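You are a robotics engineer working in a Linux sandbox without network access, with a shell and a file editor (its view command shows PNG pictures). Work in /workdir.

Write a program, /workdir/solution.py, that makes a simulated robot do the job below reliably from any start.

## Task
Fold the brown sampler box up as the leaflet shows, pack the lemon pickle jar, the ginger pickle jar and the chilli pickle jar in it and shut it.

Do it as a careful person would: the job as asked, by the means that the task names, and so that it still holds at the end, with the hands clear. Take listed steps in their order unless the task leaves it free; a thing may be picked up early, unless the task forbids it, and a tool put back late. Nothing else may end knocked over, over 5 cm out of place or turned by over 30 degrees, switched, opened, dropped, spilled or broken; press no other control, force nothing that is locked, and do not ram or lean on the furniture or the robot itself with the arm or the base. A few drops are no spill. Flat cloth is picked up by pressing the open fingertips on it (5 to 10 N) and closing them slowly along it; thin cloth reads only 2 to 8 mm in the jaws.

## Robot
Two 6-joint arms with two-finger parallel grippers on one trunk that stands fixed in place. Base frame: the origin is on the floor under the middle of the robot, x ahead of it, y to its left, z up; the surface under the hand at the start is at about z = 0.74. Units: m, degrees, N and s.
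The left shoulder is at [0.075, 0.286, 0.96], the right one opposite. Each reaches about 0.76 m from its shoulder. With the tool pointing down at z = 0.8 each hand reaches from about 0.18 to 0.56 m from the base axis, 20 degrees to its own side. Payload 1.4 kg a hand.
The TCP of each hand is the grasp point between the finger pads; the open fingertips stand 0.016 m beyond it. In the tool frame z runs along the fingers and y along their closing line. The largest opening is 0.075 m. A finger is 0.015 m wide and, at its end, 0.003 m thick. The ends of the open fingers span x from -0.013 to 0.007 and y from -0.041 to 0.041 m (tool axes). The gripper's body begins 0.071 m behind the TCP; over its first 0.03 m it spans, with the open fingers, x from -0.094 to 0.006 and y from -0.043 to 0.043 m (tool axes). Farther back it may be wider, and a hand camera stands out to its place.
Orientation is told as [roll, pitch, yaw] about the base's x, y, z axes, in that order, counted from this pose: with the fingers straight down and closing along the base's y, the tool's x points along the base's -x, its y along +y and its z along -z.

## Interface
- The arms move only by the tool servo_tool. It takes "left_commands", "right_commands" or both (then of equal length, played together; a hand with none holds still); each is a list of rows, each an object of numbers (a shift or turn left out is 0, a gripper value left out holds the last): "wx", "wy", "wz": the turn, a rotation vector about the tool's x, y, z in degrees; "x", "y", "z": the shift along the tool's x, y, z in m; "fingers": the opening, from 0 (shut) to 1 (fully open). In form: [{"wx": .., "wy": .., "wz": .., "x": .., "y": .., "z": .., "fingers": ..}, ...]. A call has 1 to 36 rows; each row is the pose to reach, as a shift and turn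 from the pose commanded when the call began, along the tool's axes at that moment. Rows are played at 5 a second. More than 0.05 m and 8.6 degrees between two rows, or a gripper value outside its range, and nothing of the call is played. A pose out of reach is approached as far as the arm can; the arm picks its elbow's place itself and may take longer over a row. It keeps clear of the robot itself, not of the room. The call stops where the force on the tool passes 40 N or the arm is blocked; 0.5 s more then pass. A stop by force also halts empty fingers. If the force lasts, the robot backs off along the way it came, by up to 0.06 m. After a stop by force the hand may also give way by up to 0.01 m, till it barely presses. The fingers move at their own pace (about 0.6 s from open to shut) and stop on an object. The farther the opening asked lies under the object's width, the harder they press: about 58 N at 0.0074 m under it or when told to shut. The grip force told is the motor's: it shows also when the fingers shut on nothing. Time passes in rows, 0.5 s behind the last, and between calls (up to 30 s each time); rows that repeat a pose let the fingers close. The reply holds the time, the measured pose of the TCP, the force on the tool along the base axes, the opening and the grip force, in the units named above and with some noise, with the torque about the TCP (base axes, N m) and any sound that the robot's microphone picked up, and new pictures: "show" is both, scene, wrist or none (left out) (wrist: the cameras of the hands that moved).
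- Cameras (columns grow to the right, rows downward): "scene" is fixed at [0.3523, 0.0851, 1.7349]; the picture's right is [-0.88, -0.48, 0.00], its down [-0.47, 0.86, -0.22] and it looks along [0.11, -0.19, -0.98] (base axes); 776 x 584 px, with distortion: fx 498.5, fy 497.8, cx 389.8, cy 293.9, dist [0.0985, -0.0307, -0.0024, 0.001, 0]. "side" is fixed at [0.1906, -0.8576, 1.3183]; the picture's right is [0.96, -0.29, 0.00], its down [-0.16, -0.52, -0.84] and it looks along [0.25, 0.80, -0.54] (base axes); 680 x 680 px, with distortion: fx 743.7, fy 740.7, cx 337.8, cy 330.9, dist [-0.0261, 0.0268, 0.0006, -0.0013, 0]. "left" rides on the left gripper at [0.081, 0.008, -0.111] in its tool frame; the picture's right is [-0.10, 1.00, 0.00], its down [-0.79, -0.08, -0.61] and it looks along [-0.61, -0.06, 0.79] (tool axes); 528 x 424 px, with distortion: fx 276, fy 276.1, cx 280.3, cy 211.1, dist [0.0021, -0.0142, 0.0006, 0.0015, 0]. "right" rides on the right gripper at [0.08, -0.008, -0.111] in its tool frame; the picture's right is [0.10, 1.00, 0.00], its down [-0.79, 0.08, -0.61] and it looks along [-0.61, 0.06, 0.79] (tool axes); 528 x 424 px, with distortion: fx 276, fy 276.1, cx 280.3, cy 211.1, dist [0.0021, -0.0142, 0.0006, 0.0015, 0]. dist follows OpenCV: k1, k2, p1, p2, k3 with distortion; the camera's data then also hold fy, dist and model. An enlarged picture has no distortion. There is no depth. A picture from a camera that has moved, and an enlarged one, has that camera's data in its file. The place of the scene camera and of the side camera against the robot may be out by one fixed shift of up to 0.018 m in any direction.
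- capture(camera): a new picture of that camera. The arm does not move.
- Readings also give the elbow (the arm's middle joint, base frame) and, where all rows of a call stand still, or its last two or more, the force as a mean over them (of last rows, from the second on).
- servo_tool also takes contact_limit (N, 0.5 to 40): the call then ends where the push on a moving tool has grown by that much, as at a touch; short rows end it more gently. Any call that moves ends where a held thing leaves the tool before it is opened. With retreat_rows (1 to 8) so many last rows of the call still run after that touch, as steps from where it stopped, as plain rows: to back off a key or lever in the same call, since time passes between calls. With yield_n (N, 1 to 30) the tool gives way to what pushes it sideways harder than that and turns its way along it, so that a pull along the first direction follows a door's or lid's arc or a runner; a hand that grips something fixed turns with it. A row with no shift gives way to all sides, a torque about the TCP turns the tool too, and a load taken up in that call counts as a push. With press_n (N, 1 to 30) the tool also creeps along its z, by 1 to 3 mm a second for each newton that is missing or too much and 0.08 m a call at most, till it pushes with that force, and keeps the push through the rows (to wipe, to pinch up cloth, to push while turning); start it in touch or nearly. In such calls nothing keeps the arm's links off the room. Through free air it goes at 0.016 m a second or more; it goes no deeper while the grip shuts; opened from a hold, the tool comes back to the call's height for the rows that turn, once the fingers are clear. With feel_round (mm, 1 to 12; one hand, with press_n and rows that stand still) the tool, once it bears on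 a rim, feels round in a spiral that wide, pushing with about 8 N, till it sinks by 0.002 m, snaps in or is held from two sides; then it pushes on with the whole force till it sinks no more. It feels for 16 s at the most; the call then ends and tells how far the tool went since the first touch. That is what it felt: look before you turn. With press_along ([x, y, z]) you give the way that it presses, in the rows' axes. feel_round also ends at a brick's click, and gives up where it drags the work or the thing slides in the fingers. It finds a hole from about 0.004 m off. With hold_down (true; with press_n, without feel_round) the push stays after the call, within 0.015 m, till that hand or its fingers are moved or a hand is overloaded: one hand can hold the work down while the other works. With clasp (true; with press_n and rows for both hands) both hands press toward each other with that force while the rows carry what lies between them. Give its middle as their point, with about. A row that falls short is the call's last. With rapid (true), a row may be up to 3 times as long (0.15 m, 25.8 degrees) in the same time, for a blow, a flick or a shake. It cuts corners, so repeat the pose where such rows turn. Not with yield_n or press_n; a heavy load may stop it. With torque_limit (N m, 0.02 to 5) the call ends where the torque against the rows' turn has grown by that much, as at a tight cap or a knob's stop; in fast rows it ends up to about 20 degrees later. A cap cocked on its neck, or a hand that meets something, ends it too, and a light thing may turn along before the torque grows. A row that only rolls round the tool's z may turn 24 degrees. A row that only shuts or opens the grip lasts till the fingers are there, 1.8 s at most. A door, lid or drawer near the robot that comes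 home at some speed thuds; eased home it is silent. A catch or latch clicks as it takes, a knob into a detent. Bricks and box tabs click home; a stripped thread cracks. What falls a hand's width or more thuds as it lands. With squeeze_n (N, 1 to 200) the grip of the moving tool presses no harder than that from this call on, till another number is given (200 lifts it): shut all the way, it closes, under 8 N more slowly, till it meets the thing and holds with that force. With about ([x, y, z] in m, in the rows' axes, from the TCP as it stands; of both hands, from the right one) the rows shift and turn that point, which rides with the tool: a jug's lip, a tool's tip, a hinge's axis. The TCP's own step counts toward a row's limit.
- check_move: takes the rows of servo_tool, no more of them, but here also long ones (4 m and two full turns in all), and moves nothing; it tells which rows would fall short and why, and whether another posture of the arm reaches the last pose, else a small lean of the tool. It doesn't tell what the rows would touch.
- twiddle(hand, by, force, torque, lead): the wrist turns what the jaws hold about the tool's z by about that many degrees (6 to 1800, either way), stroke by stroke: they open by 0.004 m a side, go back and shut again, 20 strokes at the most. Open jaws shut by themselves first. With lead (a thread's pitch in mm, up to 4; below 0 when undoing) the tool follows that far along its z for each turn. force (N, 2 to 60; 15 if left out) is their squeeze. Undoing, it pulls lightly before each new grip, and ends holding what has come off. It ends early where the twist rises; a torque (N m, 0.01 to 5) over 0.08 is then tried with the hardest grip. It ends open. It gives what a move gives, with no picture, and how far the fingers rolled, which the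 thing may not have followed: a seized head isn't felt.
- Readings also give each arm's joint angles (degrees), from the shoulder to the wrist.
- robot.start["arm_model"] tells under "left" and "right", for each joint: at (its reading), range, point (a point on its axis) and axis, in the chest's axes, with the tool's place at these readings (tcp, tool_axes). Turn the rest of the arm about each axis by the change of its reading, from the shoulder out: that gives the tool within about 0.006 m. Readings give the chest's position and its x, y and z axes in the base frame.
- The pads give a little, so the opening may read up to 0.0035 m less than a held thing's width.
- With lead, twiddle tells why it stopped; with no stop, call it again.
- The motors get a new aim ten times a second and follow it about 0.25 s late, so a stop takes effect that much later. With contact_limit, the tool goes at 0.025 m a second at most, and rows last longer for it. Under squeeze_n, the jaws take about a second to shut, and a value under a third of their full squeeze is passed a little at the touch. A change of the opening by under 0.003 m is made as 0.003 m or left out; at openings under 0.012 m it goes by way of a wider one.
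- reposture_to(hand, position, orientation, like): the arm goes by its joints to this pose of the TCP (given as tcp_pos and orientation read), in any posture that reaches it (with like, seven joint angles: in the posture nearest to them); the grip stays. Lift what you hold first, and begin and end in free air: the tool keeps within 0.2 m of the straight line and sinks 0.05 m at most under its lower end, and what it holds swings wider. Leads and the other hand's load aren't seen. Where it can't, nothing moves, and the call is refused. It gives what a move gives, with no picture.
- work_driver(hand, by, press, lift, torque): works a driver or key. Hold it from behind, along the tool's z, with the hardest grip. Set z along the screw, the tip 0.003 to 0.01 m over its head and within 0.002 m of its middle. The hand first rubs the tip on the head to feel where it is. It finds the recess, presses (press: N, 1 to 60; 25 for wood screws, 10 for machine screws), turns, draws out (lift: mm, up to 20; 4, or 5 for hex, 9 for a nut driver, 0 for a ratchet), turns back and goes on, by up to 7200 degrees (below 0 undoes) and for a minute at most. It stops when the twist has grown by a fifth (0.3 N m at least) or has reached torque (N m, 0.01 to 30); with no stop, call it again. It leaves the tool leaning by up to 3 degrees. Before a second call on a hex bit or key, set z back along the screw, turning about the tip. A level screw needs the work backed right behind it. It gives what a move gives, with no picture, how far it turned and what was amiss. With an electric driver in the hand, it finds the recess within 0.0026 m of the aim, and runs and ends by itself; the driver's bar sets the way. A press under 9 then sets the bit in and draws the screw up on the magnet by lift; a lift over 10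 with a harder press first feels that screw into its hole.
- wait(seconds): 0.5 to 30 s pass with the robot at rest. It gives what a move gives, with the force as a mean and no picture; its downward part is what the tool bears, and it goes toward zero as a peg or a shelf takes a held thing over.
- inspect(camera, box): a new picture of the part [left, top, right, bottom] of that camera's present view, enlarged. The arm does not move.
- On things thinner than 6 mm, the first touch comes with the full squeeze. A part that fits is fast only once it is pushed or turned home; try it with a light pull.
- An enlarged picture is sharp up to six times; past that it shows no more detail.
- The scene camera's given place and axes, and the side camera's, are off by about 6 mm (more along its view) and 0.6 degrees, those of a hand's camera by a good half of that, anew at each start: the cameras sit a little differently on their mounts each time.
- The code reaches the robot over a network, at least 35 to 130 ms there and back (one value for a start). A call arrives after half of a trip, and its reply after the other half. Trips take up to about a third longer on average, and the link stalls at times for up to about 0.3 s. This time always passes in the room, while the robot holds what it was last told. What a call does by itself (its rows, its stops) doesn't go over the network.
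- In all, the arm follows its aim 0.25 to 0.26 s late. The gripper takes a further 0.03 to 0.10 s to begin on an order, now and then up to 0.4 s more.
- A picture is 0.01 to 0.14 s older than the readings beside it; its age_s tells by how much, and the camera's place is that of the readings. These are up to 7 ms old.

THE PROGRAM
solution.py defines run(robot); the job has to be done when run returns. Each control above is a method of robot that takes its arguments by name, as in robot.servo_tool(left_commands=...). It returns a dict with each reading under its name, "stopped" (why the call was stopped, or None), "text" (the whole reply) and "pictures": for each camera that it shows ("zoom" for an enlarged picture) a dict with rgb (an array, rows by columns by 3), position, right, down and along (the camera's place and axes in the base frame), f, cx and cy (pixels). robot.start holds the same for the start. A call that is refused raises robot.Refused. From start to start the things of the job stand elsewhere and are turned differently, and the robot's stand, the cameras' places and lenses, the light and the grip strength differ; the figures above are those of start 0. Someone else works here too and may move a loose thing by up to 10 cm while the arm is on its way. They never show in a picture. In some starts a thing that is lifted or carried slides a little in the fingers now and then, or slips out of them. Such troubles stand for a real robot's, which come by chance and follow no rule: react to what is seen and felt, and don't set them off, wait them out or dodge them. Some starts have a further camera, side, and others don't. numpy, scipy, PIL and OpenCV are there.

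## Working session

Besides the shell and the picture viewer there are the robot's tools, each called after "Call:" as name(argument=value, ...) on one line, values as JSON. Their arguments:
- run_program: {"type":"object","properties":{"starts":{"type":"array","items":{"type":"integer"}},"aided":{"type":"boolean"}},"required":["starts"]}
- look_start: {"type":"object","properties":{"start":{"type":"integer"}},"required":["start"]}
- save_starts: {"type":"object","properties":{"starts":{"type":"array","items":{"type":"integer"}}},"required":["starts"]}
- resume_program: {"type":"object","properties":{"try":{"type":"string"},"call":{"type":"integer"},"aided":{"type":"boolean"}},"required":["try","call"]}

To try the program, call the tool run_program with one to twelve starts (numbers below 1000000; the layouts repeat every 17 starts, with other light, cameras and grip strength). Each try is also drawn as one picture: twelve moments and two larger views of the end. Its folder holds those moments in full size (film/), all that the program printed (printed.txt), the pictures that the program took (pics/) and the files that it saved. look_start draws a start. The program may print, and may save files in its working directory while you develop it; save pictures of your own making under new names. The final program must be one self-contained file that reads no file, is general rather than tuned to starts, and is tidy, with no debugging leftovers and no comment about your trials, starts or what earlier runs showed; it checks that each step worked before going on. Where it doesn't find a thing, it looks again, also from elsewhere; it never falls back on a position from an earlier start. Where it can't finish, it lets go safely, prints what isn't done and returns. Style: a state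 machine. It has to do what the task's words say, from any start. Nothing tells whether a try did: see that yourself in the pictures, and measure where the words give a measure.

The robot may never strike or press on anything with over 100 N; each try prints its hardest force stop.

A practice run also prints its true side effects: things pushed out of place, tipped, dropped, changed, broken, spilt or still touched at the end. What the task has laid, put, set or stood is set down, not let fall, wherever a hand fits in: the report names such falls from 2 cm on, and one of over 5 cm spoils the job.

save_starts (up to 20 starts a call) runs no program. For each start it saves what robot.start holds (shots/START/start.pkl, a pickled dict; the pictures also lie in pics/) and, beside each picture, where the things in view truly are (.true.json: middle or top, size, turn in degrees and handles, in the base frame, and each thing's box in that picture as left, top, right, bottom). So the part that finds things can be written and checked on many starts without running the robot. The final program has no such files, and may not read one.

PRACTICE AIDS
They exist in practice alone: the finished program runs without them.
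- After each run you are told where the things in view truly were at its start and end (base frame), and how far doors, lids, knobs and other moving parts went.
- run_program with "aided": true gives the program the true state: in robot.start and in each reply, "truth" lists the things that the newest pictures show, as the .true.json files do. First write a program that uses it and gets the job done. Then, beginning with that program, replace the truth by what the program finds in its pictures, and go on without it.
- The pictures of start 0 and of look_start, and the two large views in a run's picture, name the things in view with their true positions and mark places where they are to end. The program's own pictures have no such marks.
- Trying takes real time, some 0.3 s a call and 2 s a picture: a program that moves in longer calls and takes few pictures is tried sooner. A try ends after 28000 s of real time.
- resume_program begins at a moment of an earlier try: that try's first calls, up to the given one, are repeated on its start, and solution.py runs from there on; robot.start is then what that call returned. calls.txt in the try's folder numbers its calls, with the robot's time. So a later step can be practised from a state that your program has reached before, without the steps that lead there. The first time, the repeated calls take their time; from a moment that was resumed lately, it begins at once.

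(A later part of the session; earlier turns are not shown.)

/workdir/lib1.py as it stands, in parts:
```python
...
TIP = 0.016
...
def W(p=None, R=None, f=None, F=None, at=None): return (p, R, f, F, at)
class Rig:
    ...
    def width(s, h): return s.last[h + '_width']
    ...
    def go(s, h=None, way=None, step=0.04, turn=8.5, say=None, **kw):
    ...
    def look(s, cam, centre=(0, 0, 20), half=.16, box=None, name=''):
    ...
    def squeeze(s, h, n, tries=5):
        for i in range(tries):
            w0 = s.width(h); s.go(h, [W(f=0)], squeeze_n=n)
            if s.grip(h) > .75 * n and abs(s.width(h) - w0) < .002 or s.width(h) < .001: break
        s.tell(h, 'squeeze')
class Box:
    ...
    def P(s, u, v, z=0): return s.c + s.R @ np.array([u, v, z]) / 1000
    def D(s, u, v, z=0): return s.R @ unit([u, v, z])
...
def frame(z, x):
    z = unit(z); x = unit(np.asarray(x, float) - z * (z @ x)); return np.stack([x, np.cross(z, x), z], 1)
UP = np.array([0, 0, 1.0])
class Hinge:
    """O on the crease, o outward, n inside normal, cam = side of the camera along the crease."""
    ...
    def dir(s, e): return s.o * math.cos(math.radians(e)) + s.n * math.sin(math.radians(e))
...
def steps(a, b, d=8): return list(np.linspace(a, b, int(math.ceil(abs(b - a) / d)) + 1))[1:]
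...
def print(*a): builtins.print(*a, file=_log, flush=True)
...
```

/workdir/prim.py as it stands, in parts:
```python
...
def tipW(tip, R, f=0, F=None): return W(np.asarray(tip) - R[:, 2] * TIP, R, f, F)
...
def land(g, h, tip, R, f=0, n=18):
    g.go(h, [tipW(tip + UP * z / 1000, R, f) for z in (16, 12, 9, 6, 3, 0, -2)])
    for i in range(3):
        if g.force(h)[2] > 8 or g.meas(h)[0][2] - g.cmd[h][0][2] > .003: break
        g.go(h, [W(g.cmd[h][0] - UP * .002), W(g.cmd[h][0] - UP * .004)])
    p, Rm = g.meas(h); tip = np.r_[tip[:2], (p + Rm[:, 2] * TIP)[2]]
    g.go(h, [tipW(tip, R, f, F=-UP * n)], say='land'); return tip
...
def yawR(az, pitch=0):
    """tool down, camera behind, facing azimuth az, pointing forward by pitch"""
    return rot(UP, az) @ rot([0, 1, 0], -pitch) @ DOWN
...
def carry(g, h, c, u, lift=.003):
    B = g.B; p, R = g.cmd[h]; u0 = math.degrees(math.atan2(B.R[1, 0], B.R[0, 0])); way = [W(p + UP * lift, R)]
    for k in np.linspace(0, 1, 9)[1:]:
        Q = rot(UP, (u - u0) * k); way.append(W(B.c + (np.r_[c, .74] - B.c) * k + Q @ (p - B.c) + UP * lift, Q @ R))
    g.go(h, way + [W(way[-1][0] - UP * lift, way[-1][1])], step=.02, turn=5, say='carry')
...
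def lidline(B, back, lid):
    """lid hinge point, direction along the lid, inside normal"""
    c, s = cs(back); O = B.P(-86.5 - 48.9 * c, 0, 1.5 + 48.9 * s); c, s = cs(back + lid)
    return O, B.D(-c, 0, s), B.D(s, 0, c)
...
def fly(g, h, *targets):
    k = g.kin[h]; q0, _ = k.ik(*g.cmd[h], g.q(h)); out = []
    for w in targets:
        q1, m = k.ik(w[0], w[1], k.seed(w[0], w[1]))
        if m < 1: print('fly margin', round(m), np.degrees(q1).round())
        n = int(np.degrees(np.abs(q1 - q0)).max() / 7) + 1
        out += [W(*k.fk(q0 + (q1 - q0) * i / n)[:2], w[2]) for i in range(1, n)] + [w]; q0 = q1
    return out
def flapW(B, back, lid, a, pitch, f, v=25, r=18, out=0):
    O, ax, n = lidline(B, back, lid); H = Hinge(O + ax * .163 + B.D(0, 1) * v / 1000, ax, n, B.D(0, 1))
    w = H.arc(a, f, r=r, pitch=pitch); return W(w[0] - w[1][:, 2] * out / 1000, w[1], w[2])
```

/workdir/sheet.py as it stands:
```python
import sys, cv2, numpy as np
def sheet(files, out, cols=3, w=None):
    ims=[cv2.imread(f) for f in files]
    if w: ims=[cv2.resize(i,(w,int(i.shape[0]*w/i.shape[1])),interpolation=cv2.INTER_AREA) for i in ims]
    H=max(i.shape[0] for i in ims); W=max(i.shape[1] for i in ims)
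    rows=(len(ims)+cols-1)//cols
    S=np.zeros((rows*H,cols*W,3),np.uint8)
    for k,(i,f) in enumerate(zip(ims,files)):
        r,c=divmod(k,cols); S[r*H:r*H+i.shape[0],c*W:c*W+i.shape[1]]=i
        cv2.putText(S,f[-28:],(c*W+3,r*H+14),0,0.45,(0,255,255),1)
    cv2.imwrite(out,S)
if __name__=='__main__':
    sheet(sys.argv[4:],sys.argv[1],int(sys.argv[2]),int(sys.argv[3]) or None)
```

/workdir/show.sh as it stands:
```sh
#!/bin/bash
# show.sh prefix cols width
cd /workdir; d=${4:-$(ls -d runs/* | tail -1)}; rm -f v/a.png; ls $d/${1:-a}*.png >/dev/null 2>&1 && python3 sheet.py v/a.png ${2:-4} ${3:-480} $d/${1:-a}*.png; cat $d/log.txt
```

View /workdir/v/a.png

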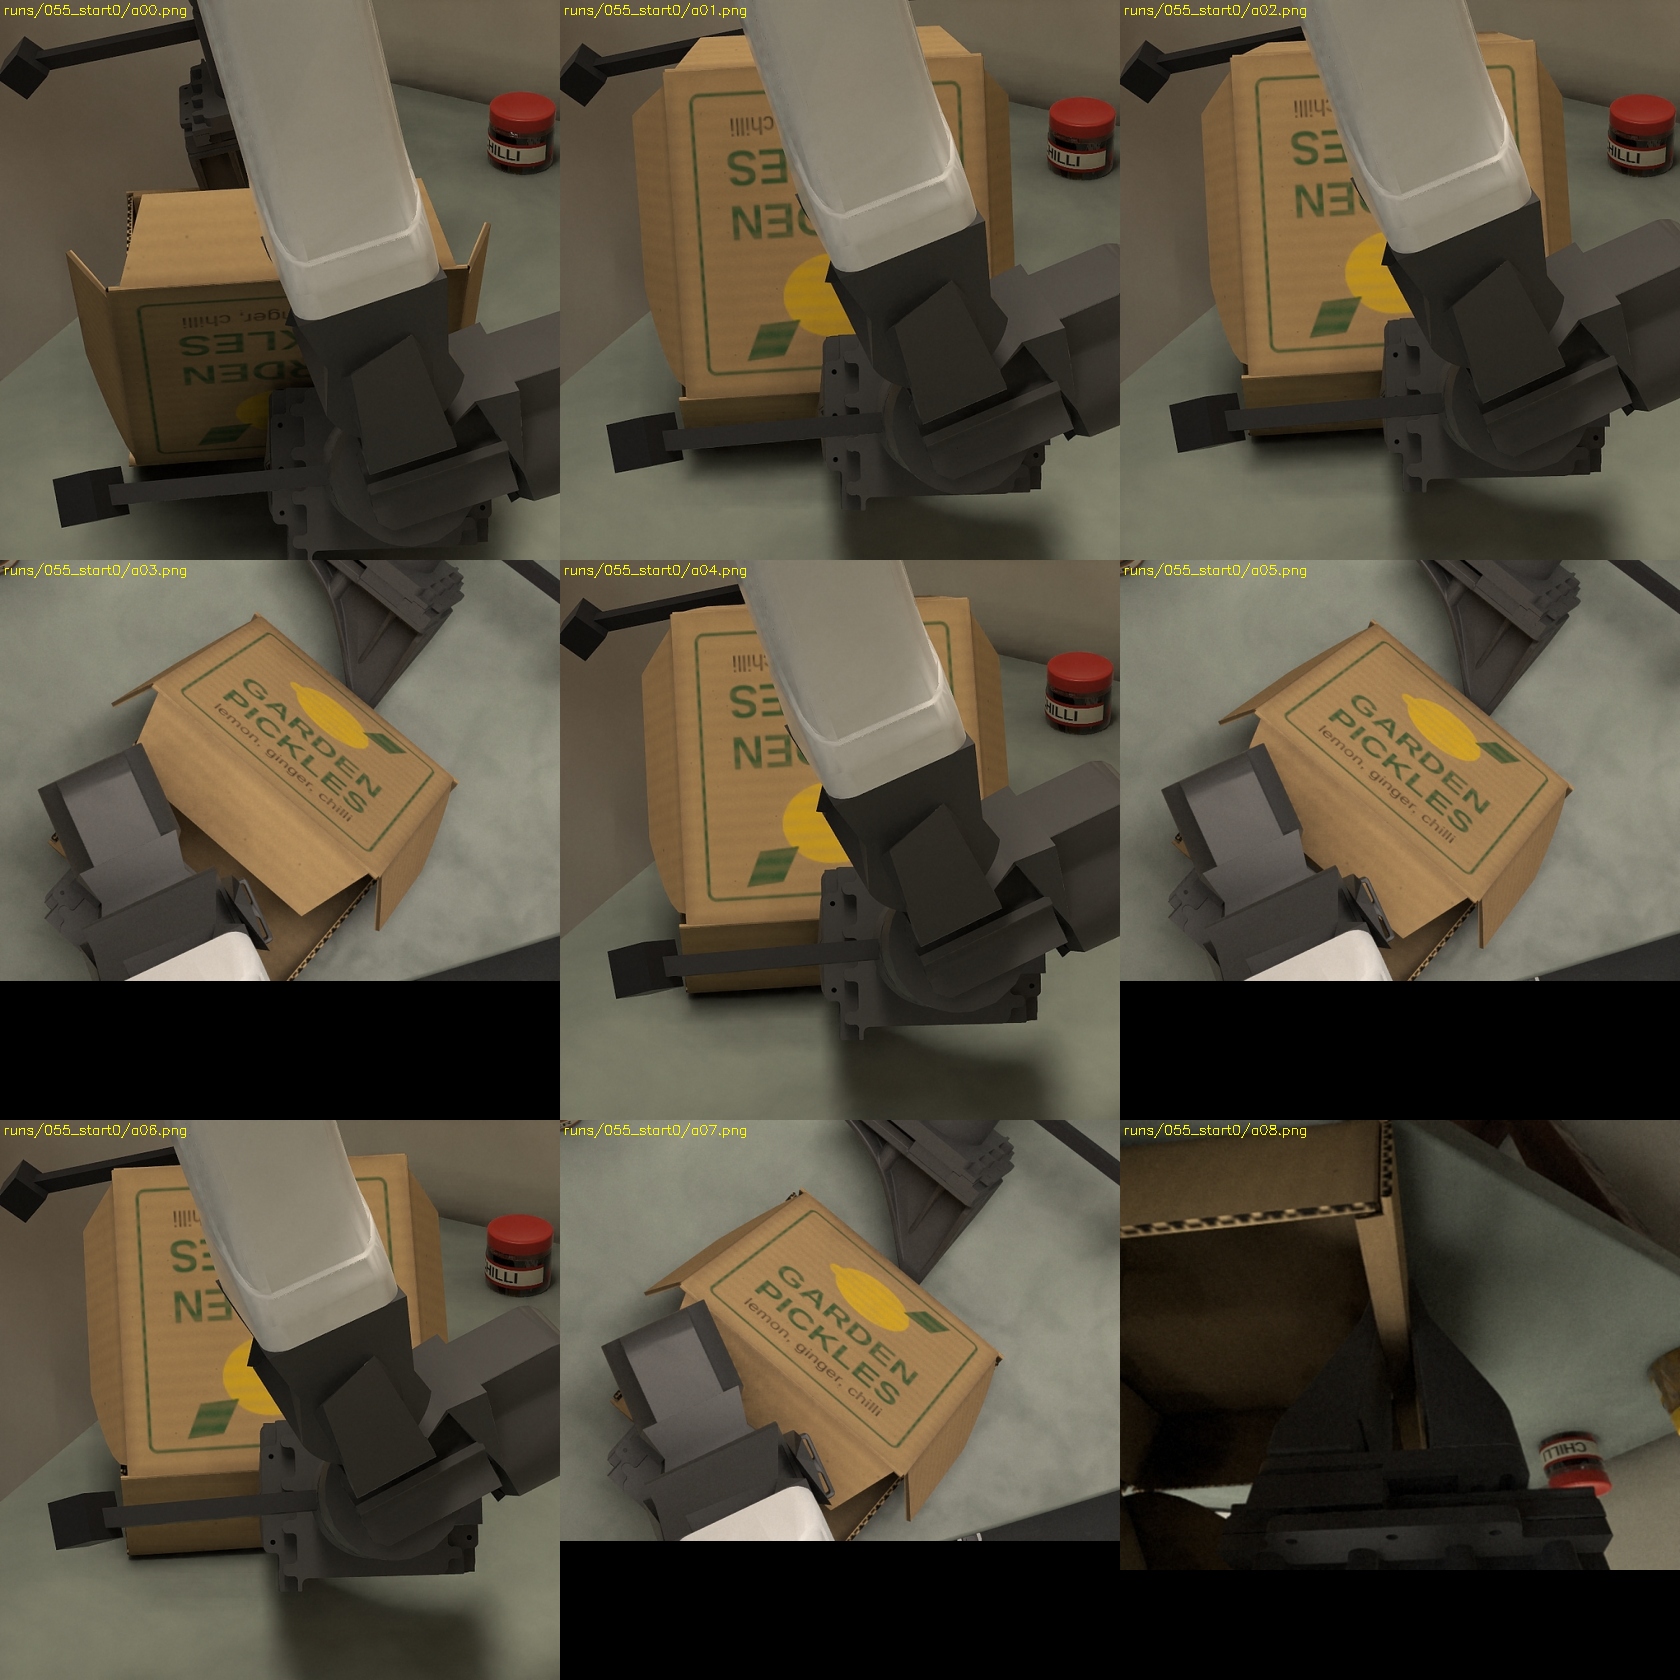

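```bash
cd /workdir; cat > e19.py <<'E'
def main(robot):
    g=Rig(robot,0); B=g.B; h='right'
    sv=lambda n='': g.look('side',(0,0,50),half=.13,name=n)
    tv=lambda n='': g.look('scene',(0,0,50),half=.12,name=n)
    H=Hinge(B.P(86.5,0,1.5),B.D(1,0),UP,B.D(0,1))
    def Lt(u,z,e=50,F=None,v=0): return tipW(B.P(u,v,z),H.R(e),0,F)
    p,R=g.cmd['left']
    g.go('left',[W(f=.03)]*2+[W(p+UP*.06,R,.03),Lt(120,70,70),Lt(110,35),Lt(92,35)],say='stop'); g.look('left')
    V=0; F=Hinge(B.P(-86.5,V,1.5),B.D(-1,0),UP,B.D(0,1))
    def lo(tip,e,w,Fo=None):
        R=F.R(e); return W(tip+F.dir(e+90)*w/2000-R[:,2]*TIP,R,w/1000,Fo,tip)
    def at(a,r,e,w,M=0): return lo(F.O+F.dir(a)*r/1000+F.dir(a-90)*.003,e,w,F.dir(min(a,70)+110)*M if M else None)
    def T(u,z,e=45,w=0): return lo(B.P(u,V,z),e,w)
    g.go(h,fly(g,h,T(-270,215,80),T(-280,100,45))+[T(-200,40,35,40),T(-150,12,35,60),T(-122,11,35,60)],say='low'); sv()
    A=steps(25,92); g.go(left=[Lt(90,35,F=-B.D(1,0)*5*k/len(A)) for k in range(len(A))],right=[at(a,36,35,60,5) for a in A],say='92'); sv(); tv()
    for e in (42,50,58,64):
        g.go(h,[at(94,36,e-3,75,5),at(94,36,e,75,5)],say=str(e)); sv(); tv()
    g.look('left')
E
cat lib1.py prim.py e19.py > solution.py
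```

```text
(no output)
```

Call:
resume_program(try="054_start0", call=266, aided=true)

```text
start 0: the program ran to its end; ended at 487 s after 21 calls; force stops 0; side effects: sampler front is still touched; sampler back is still touched; sampler lid is still touched; picture: runs/056_start0/film.png
truly, at the start (base frame, m): brown sampler box middle [0.341, -0.12, 0.741], turned 148.0 degrees; lemon pickle jar middle [0.472, 0.058, 0.76], turned 74.0 degrees; brown sampler box inside top [0.34, -0.122, 0.743], turned 148.0 degrees; ginger pickle jar middle [0.641, -0.131, 0.76], turned -167.0 degrees; chilli pickle jar middle [0.616, 0.123, 0.76], turned -70.0 degrees; brown sampler box back wall middle [0.282, -0.215, 0.741], turned to -0.0 degrees (shut 90.0, open 0.0); brown sampler box left back ear middle [0.372, -0.27, 0.741], turned to 0.0 degrees (shut 90.0, open 0.0); brown sampler box left side middle [0.431, -0.176, 0.741], turned to 0.0 degrees (shut 90.0, open 0.0); brown sampler box lid middle [0.226, -0.305, 0.741], turned to 0.0 degrees (shut 90.0, open 0.0); brown sampler box right back ear middle [0.192, -0.158, 0.741], turned to 0.0 degrees (shut 90.0, open 0.0); brown sampler box left lid wing middle [0.306, -0.358, 0.741], turned to 0.0 degrees (shut 90.0, open 0.0); brown sampler box right front ear middle [0.31, 0.031, 0.741], turned to -0.0 degrees (shut 90.0, open 0.0); brown sampler box right side middle [0.25, -0.064, 0.741], turned to 0.0 degrees (shut 90.0, open 0.0); brown sampler box front wall middle [0.399, -0.026, 0.741], turned to -0.0 degrees (shut 90.0, open 0.0); brown sampler box left front ear middle [0.49, -0.081, 0.741], turned to -0.0 degrees (shut 90.0, open 0.0); brown sampler box right lid wing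 middle [0.143, -0.257, 0.741], turned to 0.0 degrees (shut 90.0, open 0.0)
truly, at the end (base frame, m): brown sampler box middle [0.402, -0.04, 0.748], turned 169.0 degrees; lemon pickle jar middle [0.521, 0.19, 0.76], turned 89.0 degrees; brown sampler box inside top [0.402, -0.041, 0.749], turned 169.0 degrees; ginger pickle jar middle [0.641, -0.131, 0.76], turned -167.0 degrees; chilli pickle jar middle [0.616, 0.123, 0.76], turned -70.0 degrees; brown sampler box wall top middle [0.419, 0.045, 0.791], turned to 80.5 degrees (shut 90.0, open 0.0); brown sampler box front wall middle [0.419, 0.047, 0.766], turned to 90.5 degrees (shut 90.0, open 0.0); brown sampler box inner wall middle [0.418, 0.04, 0.768], turned to 98.6 degrees (shut 90.0, open 0.0); brown sampler box lid flap middle [0.417, 0.039, 0.808], turned to 63.5 degrees (shut 90.0, open 0.0); brown sampler box back wall middle [0.385, -0.128, 0.779], turned to 78.5 degrees (shut 90.0, open 0.0); brown sampler box lid middle [0.4, -0.051, 0.814], turned to 89.4 degrees (shut 90.0, open 0.0); brown sampler box right front ear middle [0.367, 0.053, 0.766], turned to 90.0 degrees (shut 90.0, open 0.0); brown sampler box left front ear middle [0.47, 0.033, 0.767], turned to 90.0 degrees (shut 90.0, open 0.0); brown sampler box left back ear middle [0.441, -0.128, 0.779], turned to 93.6 degrees (shut 90.0, open 0.0); brown sampler box right back ear middle [0.334, -0.109, 0.778], turned to 91.3 degrees (shut 90.0, open 0.0); brown sampler box left lid wing middle [0.495, -0.066, 0.813], turned to 5.0 degrees (shut 90.0, open 0.0)
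truly, parts that move: brown sampler box back wall turns from 90 (shut) to 0 (open) degrees: -0 at the start, -0 to 78.5 on the way, 78.5 at the end; brown sampler box left back ear turns from 90 (shut) to 0 (open) degrees: 0 at the start, 0 to 93.6 on the way, 93.6 at the end; brown sampler box left side turns from 90 (shut) to 0 (open) degrees: 0 at the start, 0 to 88.8 on the way, 88.8 at the end; brown sampler box lid turns from 90 (shut) to 0 (open) degrees: 0 at the start, 0 to 95.5 on the way, 89.4 at the end; brown sampler box right back ear turns from 90 (shut) to 0 (open) degrees: 0 at the start, 0 to 91.5 on the way, 91.3 at the end; brown sampler box left lid wing turns from 90 (shut) to 0 (open) degrees: 0 at the start, 0 to 66.9 on the way, 5 at the end; brown sampler box right front ear turns from 90 (shut) to 0 (open) degrees: -0 at the start, -0 to 90.1 on the way, 90 at the end; brown sampler box right side turns from 90 (shut) to 0 (open) degrees: 0 at the start, 0 to 91.1 on the way, 91.1 at the end
```

```bash
cd /workdir; ./show.sh a 4 440
```

```text
resumed 0.0015 /workdir/runs/054_start0/rec.pkl
stop    t473.0 l tip(93 1 33) z(-0.64 -0.01 -0.77) F(0 -1 -1) T(0.0 -0.0 0.0) w0.0 g45
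  >> 0  Lfe=90 Lside=89 Lwing=67 Rfe=90 Rside=91 Rwing=62 flap=71 front=90 inner=98 lid=38 top=81 box 401 -43 741 78 0
low     t477.9 r tip(-104 -0 39) z(0.83 0.00 -0.56) F(-1 -0 2) T(-0.0 -0.0 -0.0) w60.1 g1
  >> 1  Lbe=94 Lwing=58 Rbe=91 back=44 lid=96 box 402 -38 741 78 0
92      t480.6 l tip(86 1 32) z(-0.64 -0.01 -0.77) F(7 -0 -0) T(-0.0 0.0 0.0) w0.0 g44
92      t480.6 r tip(-76 1 62) z(0.82 0.00 -0.57) F(-10 2 2) T(-0.0 0.2 0.1) w60.4 g2
  >> 2  Lwing=47 Rwing=54 back=75 lid=63
  >> 3  
42      t482.1 r tip(-65 0 68) z(0.75 0.00 -0.66) F(-8 -3 -0) T(0.0 0.0 0.1) w74.9 g0
  >> 4  Lwing=37 lid=73 box 402 -41 748 79 5
  >> 5  
50      t483.5 r tip(-57 1 65) z(0.66 -0.01 -0.75) F(-8 1 2) T(-0.0 -0.1 0.0) w74.9 g0
  >> 6  Lwing=26 back=77 lid=79
  >> 7  
58      t484.9 r tip(-53 1 63) z(0.56 -0.01 -0.83) F(-8 2 3) T(-0.0 -0.1 0.1) w74.9 g0
  >> 8  Lwing=13 lid=86 box 402 -40 750 79 6
  >> 9  
64      t486.3 r tip(-52 1 59) z(0.47 -0.00 -0.88) F(-8 5 3) T(-0.1 -0.1 -0.0) w74.9 g0
  >> 10  Lwing=5 back=78 flap=64 lid=90 box 402 -40 748 79 4
  >> 11  
  >> 12  
```

View /workdir/v/a.png

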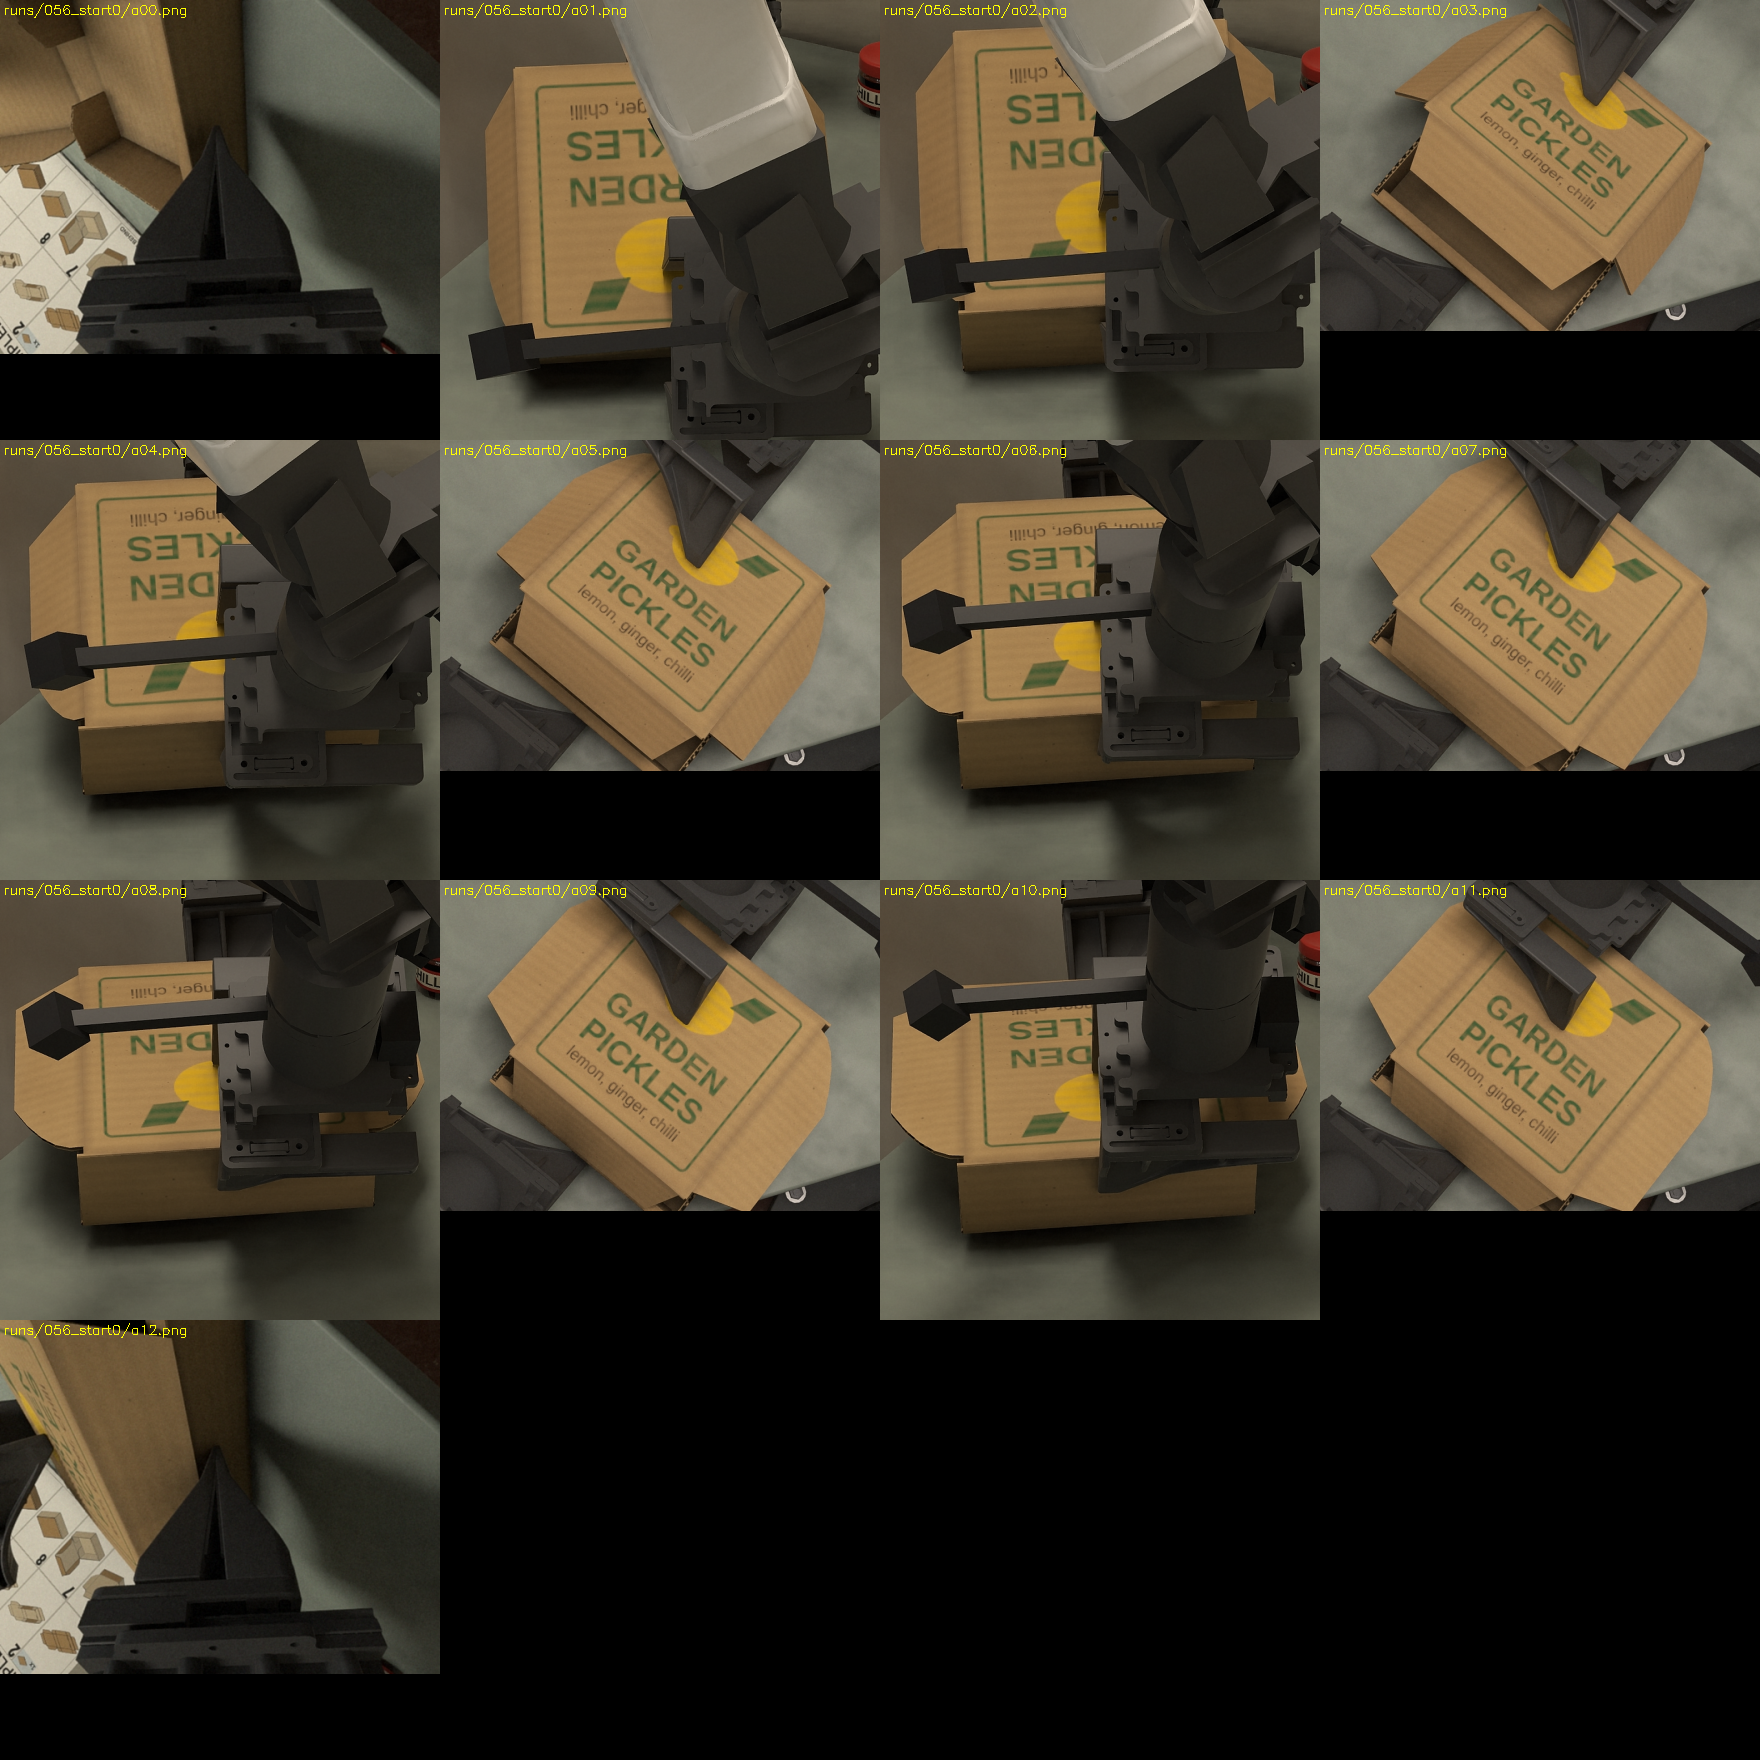

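```bash
cd /workdir
sed -n '245,266p' runs/054_start0/calls.txt | tr '\n' ';'; cat >> prim.py <<'E'
def wingS(B, back, lid, s, v, nin, nout, f=None, sl=122):
    O, ax, n = lidline(B, back, lid); R = frame(-ax, -B.D(0, s))
    return tipW(O + B.D(0, s) * v / 1000 + ax * sl / 1000 + n * (nin + nout) / 2000, R, (nin - nout if f is None else f) / 1000)
E
cat > e20.py <<'E'
def main(robot):
    g=Rig(robot,0); B=g.B; h='right'
    sv=lambda n='': g.look('side',(-120,0,90),half=.18,name=n)
    sv(); bk,ld=31,40
    for s in (-1,1):
        def S(*a,**k): return wingS(B,bk,ld,s,*a,**k)
        g.go(h,fly(g,h,S(112,20,-20,sl=190))+[S(112,20,-20)],say='by'); g.look(h)
        g.go(h,[S(95,20,-20),S(82,23,-14),S(72,22,-8)],step=.01,say='sweep'); g.look(h)
        g.go(h,[S(64,17,-4),S(59,11,-2)]+[S(57,4.5,-1.5,0)]*3,say='shut'); g.look(h)
        g.go(h,[S(60,15,-10),S(80,30,-15),S(100,30,-15),S(100,30,-15,sl=215)],say='off'); sv()
    g.go(h,fly(g,h,tipW(B.P(-220,0,250),yawR(0,20))))
    carry(g,'left',(.40,-.04),78,lift=.001); sv(); B=g.B
    def pose(b): bk=31-.3*(70-b); return bk,b-bk
    def fl(b,e,f,out=0,pitch=25): return flapW(B,*pose(b),e-b,pitch,f,out=out)
    g.go(h,fly(g,h,fl(68,68,60,45))+[fl(68,68,60)],say='by')
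    g.go(h,[fl(68,68,10),fl(68,68,0),fl(68,68,0)],say='pinch')
    if g.width(h)<.001: sv(); return
    path=list(zip(np.linspace(68,22,12),np.linspace(68,165,12)))
    g.go(h,[fl(b,e,0) for b,e in path],say='bent'); sv()
    g.go(h,[fl(b,e,0) for b,e in zip(np.linspace(22,45,6),np.linspace(165,120,6))]+[fl(45,120,20)]*2+[fl(45,120,30,60)],say='off'); sv()
E
cat lib1.py prim.py e20.py > solution.py
```

```text
245 437.6 s inspect;246 437.9 s capture;247 438.0 s inspect;248 438.2 s inspect;249 441.2 s servo_tool;250 441.4 s inspect;251 442.9 s servo_tool;252 447.1 s servo_tool;253 447.2 s inspect;254 450.7 s servo_tool;255 450.9 s inspect;256 453.2 s servo_tool;257 455.8 s servo_tool;258 456.0 s inspect;259 458.1 s servo_tool;260 458.2 s inspect;261 460.1 s servo_tool;262 460.3 s inspect;263 465.6 s servo_tool;264 465.7 s inspect;265 469.6 s servo_tool;266 469.8 s inspect;
```

Call:
resume_program(try="054_start0", call=255, aided=true)

```text
start 0: the program ran to its end; ended at 487 s after 25 calls; force stops 0; side effects: sampler front is still touched; sampler inner is still touched; picture: runs/057_start0/film.png
truly, at the start (base frame, m): brown sampler box middle [0.341, -0.12, 0.741], turned 148.0 degrees; lemon pickle jar middle [0.472, 0.058, 0.76], turned 74.0 degrees; brown sampler box inside top [0.34, -0.122, 0.743], turned 148.0 degrees; ginger pickle jar middle [0.641, -0.131, 0.76], turned -167.0 degrees; chilli pickle jar middle [0.616, 0.123, 0.76], turned -70.0 degrees; brown sampler box back wall middle [0.282, -0.215, 0.741], turned to -0.0 degrees (shut 90.0, open 0.0); brown sampler box left back ear middle [0.372, -0.27, 0.741], turned to 0.0 degrees (shut 90.0, open 0.0); brown sampler box left side middle [0.431, -0.176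, 0.741], turned to 0.0 degrees (shut 90.0, open 0.0); brown sampler box lid middle [0.226, -0.305, 0.741], turned to 0.0 degrees (shut 90.0, open 0.0); brown sampler box right back ear middle [0.192, -0.158, 0.741], turned to 0.0 degrees (shut 90.0, open 0.0); brown sampler box left lid wing middle [0.306, -0.358, 0.741], turned to 0.0 degrees (shut 90.0, open 0.0); brown sampler box right front ear middle [0.31, 0.031, 0.741], turned to -0.0 degrees (shut 90.0, open 0.0); brown sampler box right side middle [0.25, -0.064, 0.741], turned to 0.0 degrees (shut 90.0, open 0.0); brown sampler box front wall middle [0.399, -0.026, 0.741], turned to -0.0 degrees (shut 90.0, open 0.0); brown sampler box left front ear middle [0.49, -0.081, 0.741], turned to -0.0 degrees (shut 90.0, open 0.0); brown sampler box right lid wing middle [0.143, -0.257, 0.741], turned to 0.0 degrees (shut 90.0, open 0.0)
truly, at the end (base frame, m): brown sampler box middle [0.393, -0.04, 0.743], turned 167.0 degrees; lemon pickle jar middle [0.521, 0.19, 0.76], turned 89.0 degrees; brown sampler box inside top [0.393, -0.041, 0.744], turned 167.0 degrees; ginger pickle jar middle [0.641, -0.131, 0.76], turned -167.0 degrees; chilli pickle jar middle [0.616, 0.123, 0.76], turned -70.0 degrees; brown sampler box inner wall middle [0.412, 0.038, 0.768], turned to 98.7 degrees (shut 90.0, open 0.0); brown sampler box front wall middle [0.413, 0.045, 0.767], turned to 89.6 degrees (shut 90.0, open 0.0); brown sampler box right front ear middle [0.362, 0.053, 0.766], turned to 89.6 degrees (shut 90.0, open 0.0); brown sampler box wall top middle [0.412, 0.041, 0.792], turned to 81.8 degrees (shut 90.0, open 0.0); brown sampler box lid flap middle [0.355, -0.196, 0.949], turned to 1.2 degrees (shut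 90.0, open 0.0); brown sampler box left front ear middle [0.464, 0.029, 0.768], turned to 89.6 degrees (shut 90.0, open 0.0); brown sampler box right side middle [0.314, -0.021, 0.767], turned to 91.1 degrees (shut 90.0, open 0.0); brown sampler box lid middle [0.36, -0.179, 0.849], turned to 48.1 degrees (shut 90.0, open 0.0); brown sampler box right lid wing middle [0.28, -0.143, 0.855], turned to 62.1 degrees (shut 90.0, open 0.0); brown sampler box left side middle [0.473, -0.059, 0.768], turned to 88.8 degrees (shut 90.0, open 0.0); brown sampler box left lid wing middle [0.446, -0.182, 0.855], turned to 67.0 degrees (shut 90.0, open 0.0)
truly, parts that move: brown sampler box back wall turns from 90 (shut) to 0 (open) degrees: -0 at the start, -0 to 30.7 on the way, 25.4 at the end; brown sampler box left back ear turns from 90 (shut) to 0 (open) degrees: 0 at the start, 0 to 93.9 on the way, 93.8 at the end; brown sampler box left side turns from 90 (shut) to 0 (open) degrees: 0 at the start, 0 to 88.9 on the way, 88.8 at the end; brown sampler box lid turns from 90 (shut) to 0 (open) degrees: 0 at the start, 0 to 50.2 on the way, 48.1 at the end; brown sampler box right back ear turns from 90 (shut) to 0 (open) degrees: 0 at the start, 0 to 91.6 on the way, 91.5 at the end; brown sampler box left lid wing turns from 90 (shut) to 0 (open) degrees: 0 at the start, -1.6 to 130.5 on the way, 67 at the end; brown sampler box right front ear turns from 90 (shut) to 0 (open) degrees: -0 at the start, -0 to 89.6 on the way, 89.6 at the end; brown sampler box right side turns from 90 (shut) to 0 (open) degrees: 0 at the start, 0 to 91.2 on the way, 91.1 at the end
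```

```bash
cd /workdir; ./show.sh a 4 400
```

```text
resumed 0.0016 /workdir/runs/054_start0/rec.pkl
  >> 0  Lfe=90 Lside=89 Lwing=67 Rbe=92 Rfe=90 Rside=91 flap=1 front=90 inner=99 lid=41 top=82 box 418 -22 743 63 1
by      t454.4 r tip(-168 -111 144) z(0.33 -0.00 -0.94) F(1 -2 1) T(0.0 0.0 -0.0) w39.9 g0
  >> 1  
sweep   t456.4 r tip(-159 -78 144) z(0.33 -0.02 -0.94) F(2 -3 1) T(-0.0 -0.0 -0.0) w30.0 g0
  >> 2  Lbe=94 Lwing=85 lid=45 box 416 -21 743 61 1
shut    t458.2 r tip(-161 -73 143) z(0.34 -0.02 -0.94) F(2 -4 0) T(-0.0 0.0 -0.1) w0.0 g45
  >> 3  Lwing=91 lid=43 box 411 -20 743 59 1
off     t460.2 r tip(-180 -119 232) z(0.32 0.03 -0.95) F(-2 4 -2) T(-0.1 0.0 -0.0) w45.2 g0
  >> 4  Lwing=67 lid=45 box 415 -23 743 61 1
by      t469.8 r tip(-169 106 144) z(0.33 0.01 -0.94) F(0 0 2) T(0.0 0.0 0.0) w40.3 g0
  >> 5  Rwing=62
sweep   t471.8 r tip(-162 74 143) z(0.32 0.03 -0.95) F(-1 3 -0) T(-0.1 -0.0 0.0) w30.4 g0
  >> 6  back=31 lid=50 box 427 -24 744 66 1
shut    t473.6 r tip(-167 83 140) z(0.32 0.02 -0.95) F(1 3 -0) T(-0.0 0.0 -0.0) w0.0 g39
  >> 7  back=25 box 431 -25 744 68 1
off     t475.6 r tip(-184 130 233) z(0.32 -0.03 -0.95) F(0 1 -3) T(-0.0 -0.1 -0.0) w45.2 g0
  >> 8  lid=48 box 425 -24 744 64 1
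carry   t482.7 l tip(50 61 15) z(0.04 -0.17 -0.98) F(0 -4 -2) T(0.1 -0.1 -0.0) w8.6 g58
  >> 9   box 393 -40 742 77 0
by      t484.9 r tip(-195 26 194) z(0.34 -0.42 -0.84) F(-0 0 1) T(0.0 0.0 0.0) w60.1 g0
pinch   t486.6 r tip(-195 26 194) z(0.34 -0.42 -0.84) F(-1 -0 -0) T(0.0 0.0 -0.0) w0.0 g43
  >> 10  
```

View /workdir/v/a.png

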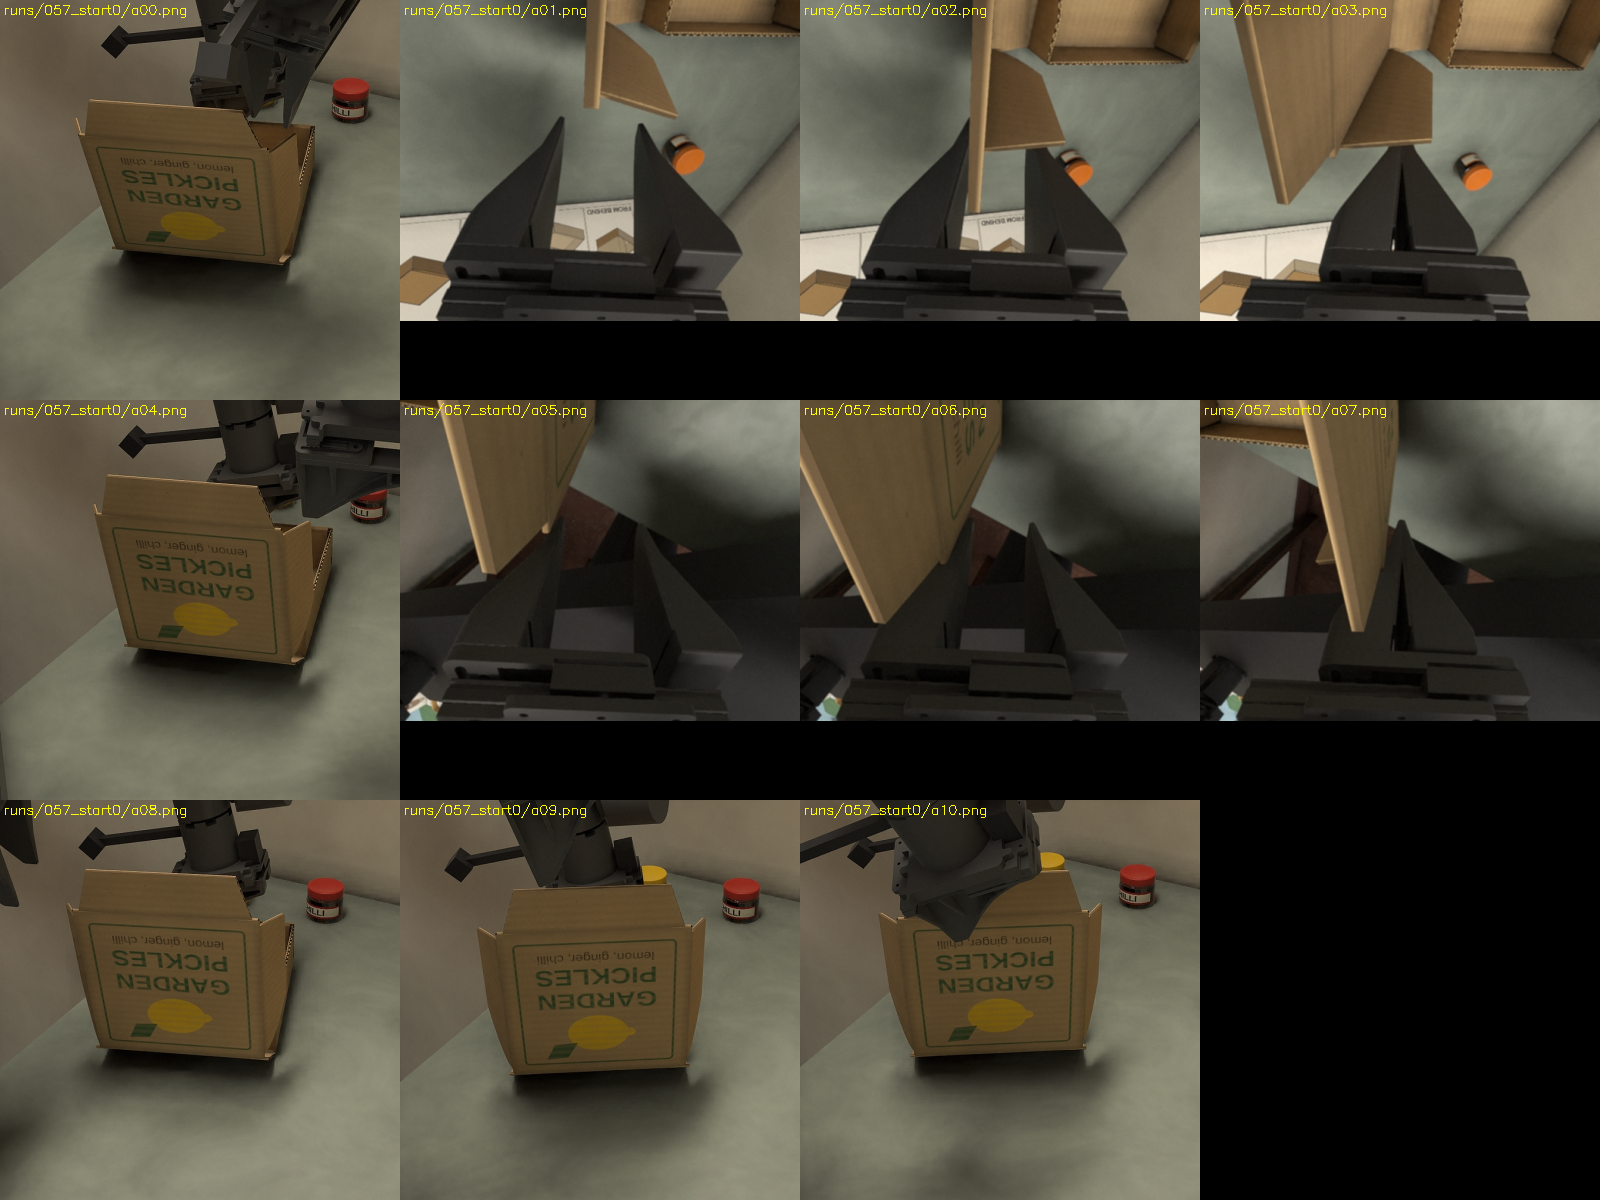

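```bash
cd /workdir; cat >> prim.py <<'E'
def lidpose(g):
    T = {t['name'][18:]: t for t in g.truth}; ld = g.ang['lid']
    if 'lid' not in T: return g.bk, ld
    def err(b): O, ax, n = lidline(g.B, b, ld); return np.linalg.norm(O + ax * .0815 - T['lid']['centre'])
    g.bk = min(np.arange(-10, 100, .5), key=err); print('   lid', g.bk, ld, round(err(g.bk) * 1000)); return g.bk, ld
E
cat > e20.py <<'E'
def main(robot):
    g=Rig(robot,0); B=g.B; h='right'
    sv=lambda n='': g.look('side',(-120,0,90),half=.18,name=n)
    p,R=g.cmd['left']; g.go('left',[W(f=.03)]*2+[W(p+UP*.06,R,.03),W(p+UP*.07,R,0)])
    tip=B.P(15,0,3); R=yawR(-35,0); g.go('left',[tipW(tip+UP*.07,R),tipW(tip+UP*.02,R)]); land(g,'left',tip,R,0,20)
    for s in (-1,1):
        sv(); bk,ld=lidpose(g); B=g.B
        def S(v,ni,no,F=0,**k):
            w=wingS(B,bk,ld,s,v,ni,no,**{'sl':118,**k}); return W(*w[:3],F=-B.D(0,s)*F if F else None)
        g.go(h,fly(g,h,S(112,20,-30,sl=190))+[S(112,20,-30)],say='by'); g.look(h)
        g.go(h,[S(95,20,-30,1),S(82,23,-22,3),S(72,22,-14,3.5),S(66,20,-10,3.5)],step=.01,say='sweep'); g.look(h)
        g.go(h,[S(60,17,-5,3),S(56,11,-3,2)]+[S(54,4.5,-1.5,f=0)]*3,say='shut'); g.look(h)
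        g.go(h,[S(60,15,-10),S(80,30,-15),S(100,30,-15),S(100,30,-15,sl=215)],say='off')
    sv(); lidpose(g)
E
cat lib1.py prim.py e20.py > solution.py
```

```text
(no output)
```

Call:
resume_program(try="054_start0", call=255, aided=true)

```text
start 0: the program crashed; ended at 458 s after 6 calls; force stops 0; side effects: sampler is still touched; picture: runs/058_start0/film.png
truly, at the start (base frame, m): brown sampler box middle [0.341, -0.12, 0.741], turned 148.0 degrees; lemon pickle jar middle [0.472, 0.058, 0.76], turned 74.0 degrees; brown sampler box inside top [0.34, -0.122, 0.743], turned 148.0 degrees; ginger pickle jar middle [0.641, -0.131, 0.76], turned -167.0 degrees; chilli pickle jar middle [0.616, 0.123, 0.76], turned -70.0 degrees; brown sampler box back wall middle [0.282, -0.215, 0.741], turned to -0.0 degrees (shut 90.0, open 0.0); brown sampler box left back ear middle [0.372, -0.27, 0.741], turned to 0.0 degrees (shut 90.0, open 0.0); brown sampler box left side middle [0.431, -0.176, 0.741], turned to 0.0 degrees (shut 90.0, open 0.0); brown sampler box lid middle [0.226, -0.305, 0.741], turned to 0.0 degrees (shut 90.0, open 0.0); brown sampler box right back ear middle [0.192, -0.158, 0.741], turned to 0.0 degrees (shut 90.0, open 0.0); brown sampler box left lid wing middle [0.306, -0.358, 0.741], turned to 0.0 degrees (shut 90.0, open 0.0); brown sampler box right front ear middle [0.31, 0.031, 0.741], turned to -0.0 degrees (shut 90.0, open 0.0); brown sampler box right side middle [0.25, -0.064, 0.741], turned to 0.0 degrees (shut 90.0, open 0.0); brown sampler box front wall middle [0.399, -0.026, 0.741], turned to -0.0 degrees (shut 90.0, open 0.0); brown sampler box left front ear middle [0.49, -0.081, 0.741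], turned to -0.0 degrees (shut 90.0, open 0.0); brown sampler box right lid wing middle [0.143, -0.257, 0.741], turned to 0.0 degrees (shut 90.0, open 0.0)
truly, at the end (base frame, m): brown sampler box middle [0.418, -0.022, 0.741], turned 153.0 degrees; lemon pickle jar middle [0.521, 0.19, 0.76], turned 89.0 degrees; brown sampler box inside top [0.417, -0.024, 0.743], turned 153.0 degrees; ginger pickle jar middle [0.641, -0.131, 0.76], turned -167.0 degrees; chilli pickle jar middle [0.616, 0.123, 0.76], turned -70.0 degrees; brown sampler box inner wall middle [0.455, 0.049, 0.767], turned to 98.2 degrees (shut 90.0, open 0.0); brown sampler box front wall middle [0.458, 0.055, 0.766], turned to 89.5 degrees (shut 90.0, open 0.0); brown sampler box wall top middle [0.456, 0.052, 0.791], turned to 80.8 degrees (shut 90.0, open 0.0); brown sampler box lid flap middle [0.332, -0.189, 0.939], turned to 1.3 degrees (shut 90.0, open 0.0); brown sampler box right side middle [0.346, 0.015, 0.766], turned to 91.1 degrees (shut 90.0, open 0.0); brown sampler box left side middle [0.491, -0.06, 0.766], turned to 88.9 degrees (shut 90.0, open 0.0); brown sampler box right front ear middle [0.41, 0.076, 0.765], turned to 89.6 degrees (shut 90.0, open 0.0); brown sampler box right back ear middle [0.333, -0.071, 0.765], turned to 91.5 degrees (shut 90.0, open 0.0); brown sampler box left back ear middle [0.429, -0.119, 0.766], turned to 93.8 degrees (shut 90.0, open 0.0); brown sampler box left lid wing middle [0.429, -0.185, 0.851], turned to 67.0 degrees (shut 90.0, open 0.0); brown sampler box back wall middle [0.369, -0.118, 0.754], turned to 29.5 degrees (shut 90.0, open 0.0)
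truly, parts that move: brown sampler box back wall turns from 90 (shut) to 0 (open) degrees: -0 at the start, -0 to 29.5 on the way, 29.5 at the end; brown sampler box left back ear turns from 90 (shut) to 0 (open) degrees: 0 at the start, 0 to 93.8 on the way, 93.8 at the end; brown sampler box left side turns from 90 (shut) to 0 (open) degrees: 0 at the start, 0 to 88.9 on the way, 88.9 at the end; brown sampler box lid turns from 90 (shut) to 0 (open) degrees: 0 at the start, 0 to 41.6 on the way, 41.6 at the end; brown sampler box right back ear turns from 90 (shut) to 0 (open) degrees: 0 at the start, 0 to 91.5 on the way, 91.5 at the end; brown sampler box left lid wing turns from 90 (shut) to 0 (open) degrees: 0 at the start, 0 to 67 on the way, 67 at the end; brown sampler box right front ear turns from 90 (shut) to 0 (open) degrees: -0 at the start, -0 to 89.6 on the way, 89.6 at the end; brown sampler box right side turns from 90 (shut) to 0 (open) degrees: 0 at the start, 0 to 91.1 on the way, 91.1 at the end
Traceback (most recent call last):
  File "solution.py", line 199, in run
    try: main(robot)
         ~~~~^^^^^^^
  File "solution.py", line 330, in main
    sv(); bk,ld=lidpose(g); B=g.B
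                ~~~~~~~^^^
  File "solution.py", line 321, in lidpose
    if 'lid' not in T: return g.bk, ld
                              ^^^^
AttributeError: 'Rig' object has no attribute 'bk'. Did you mean: 'k'?
```

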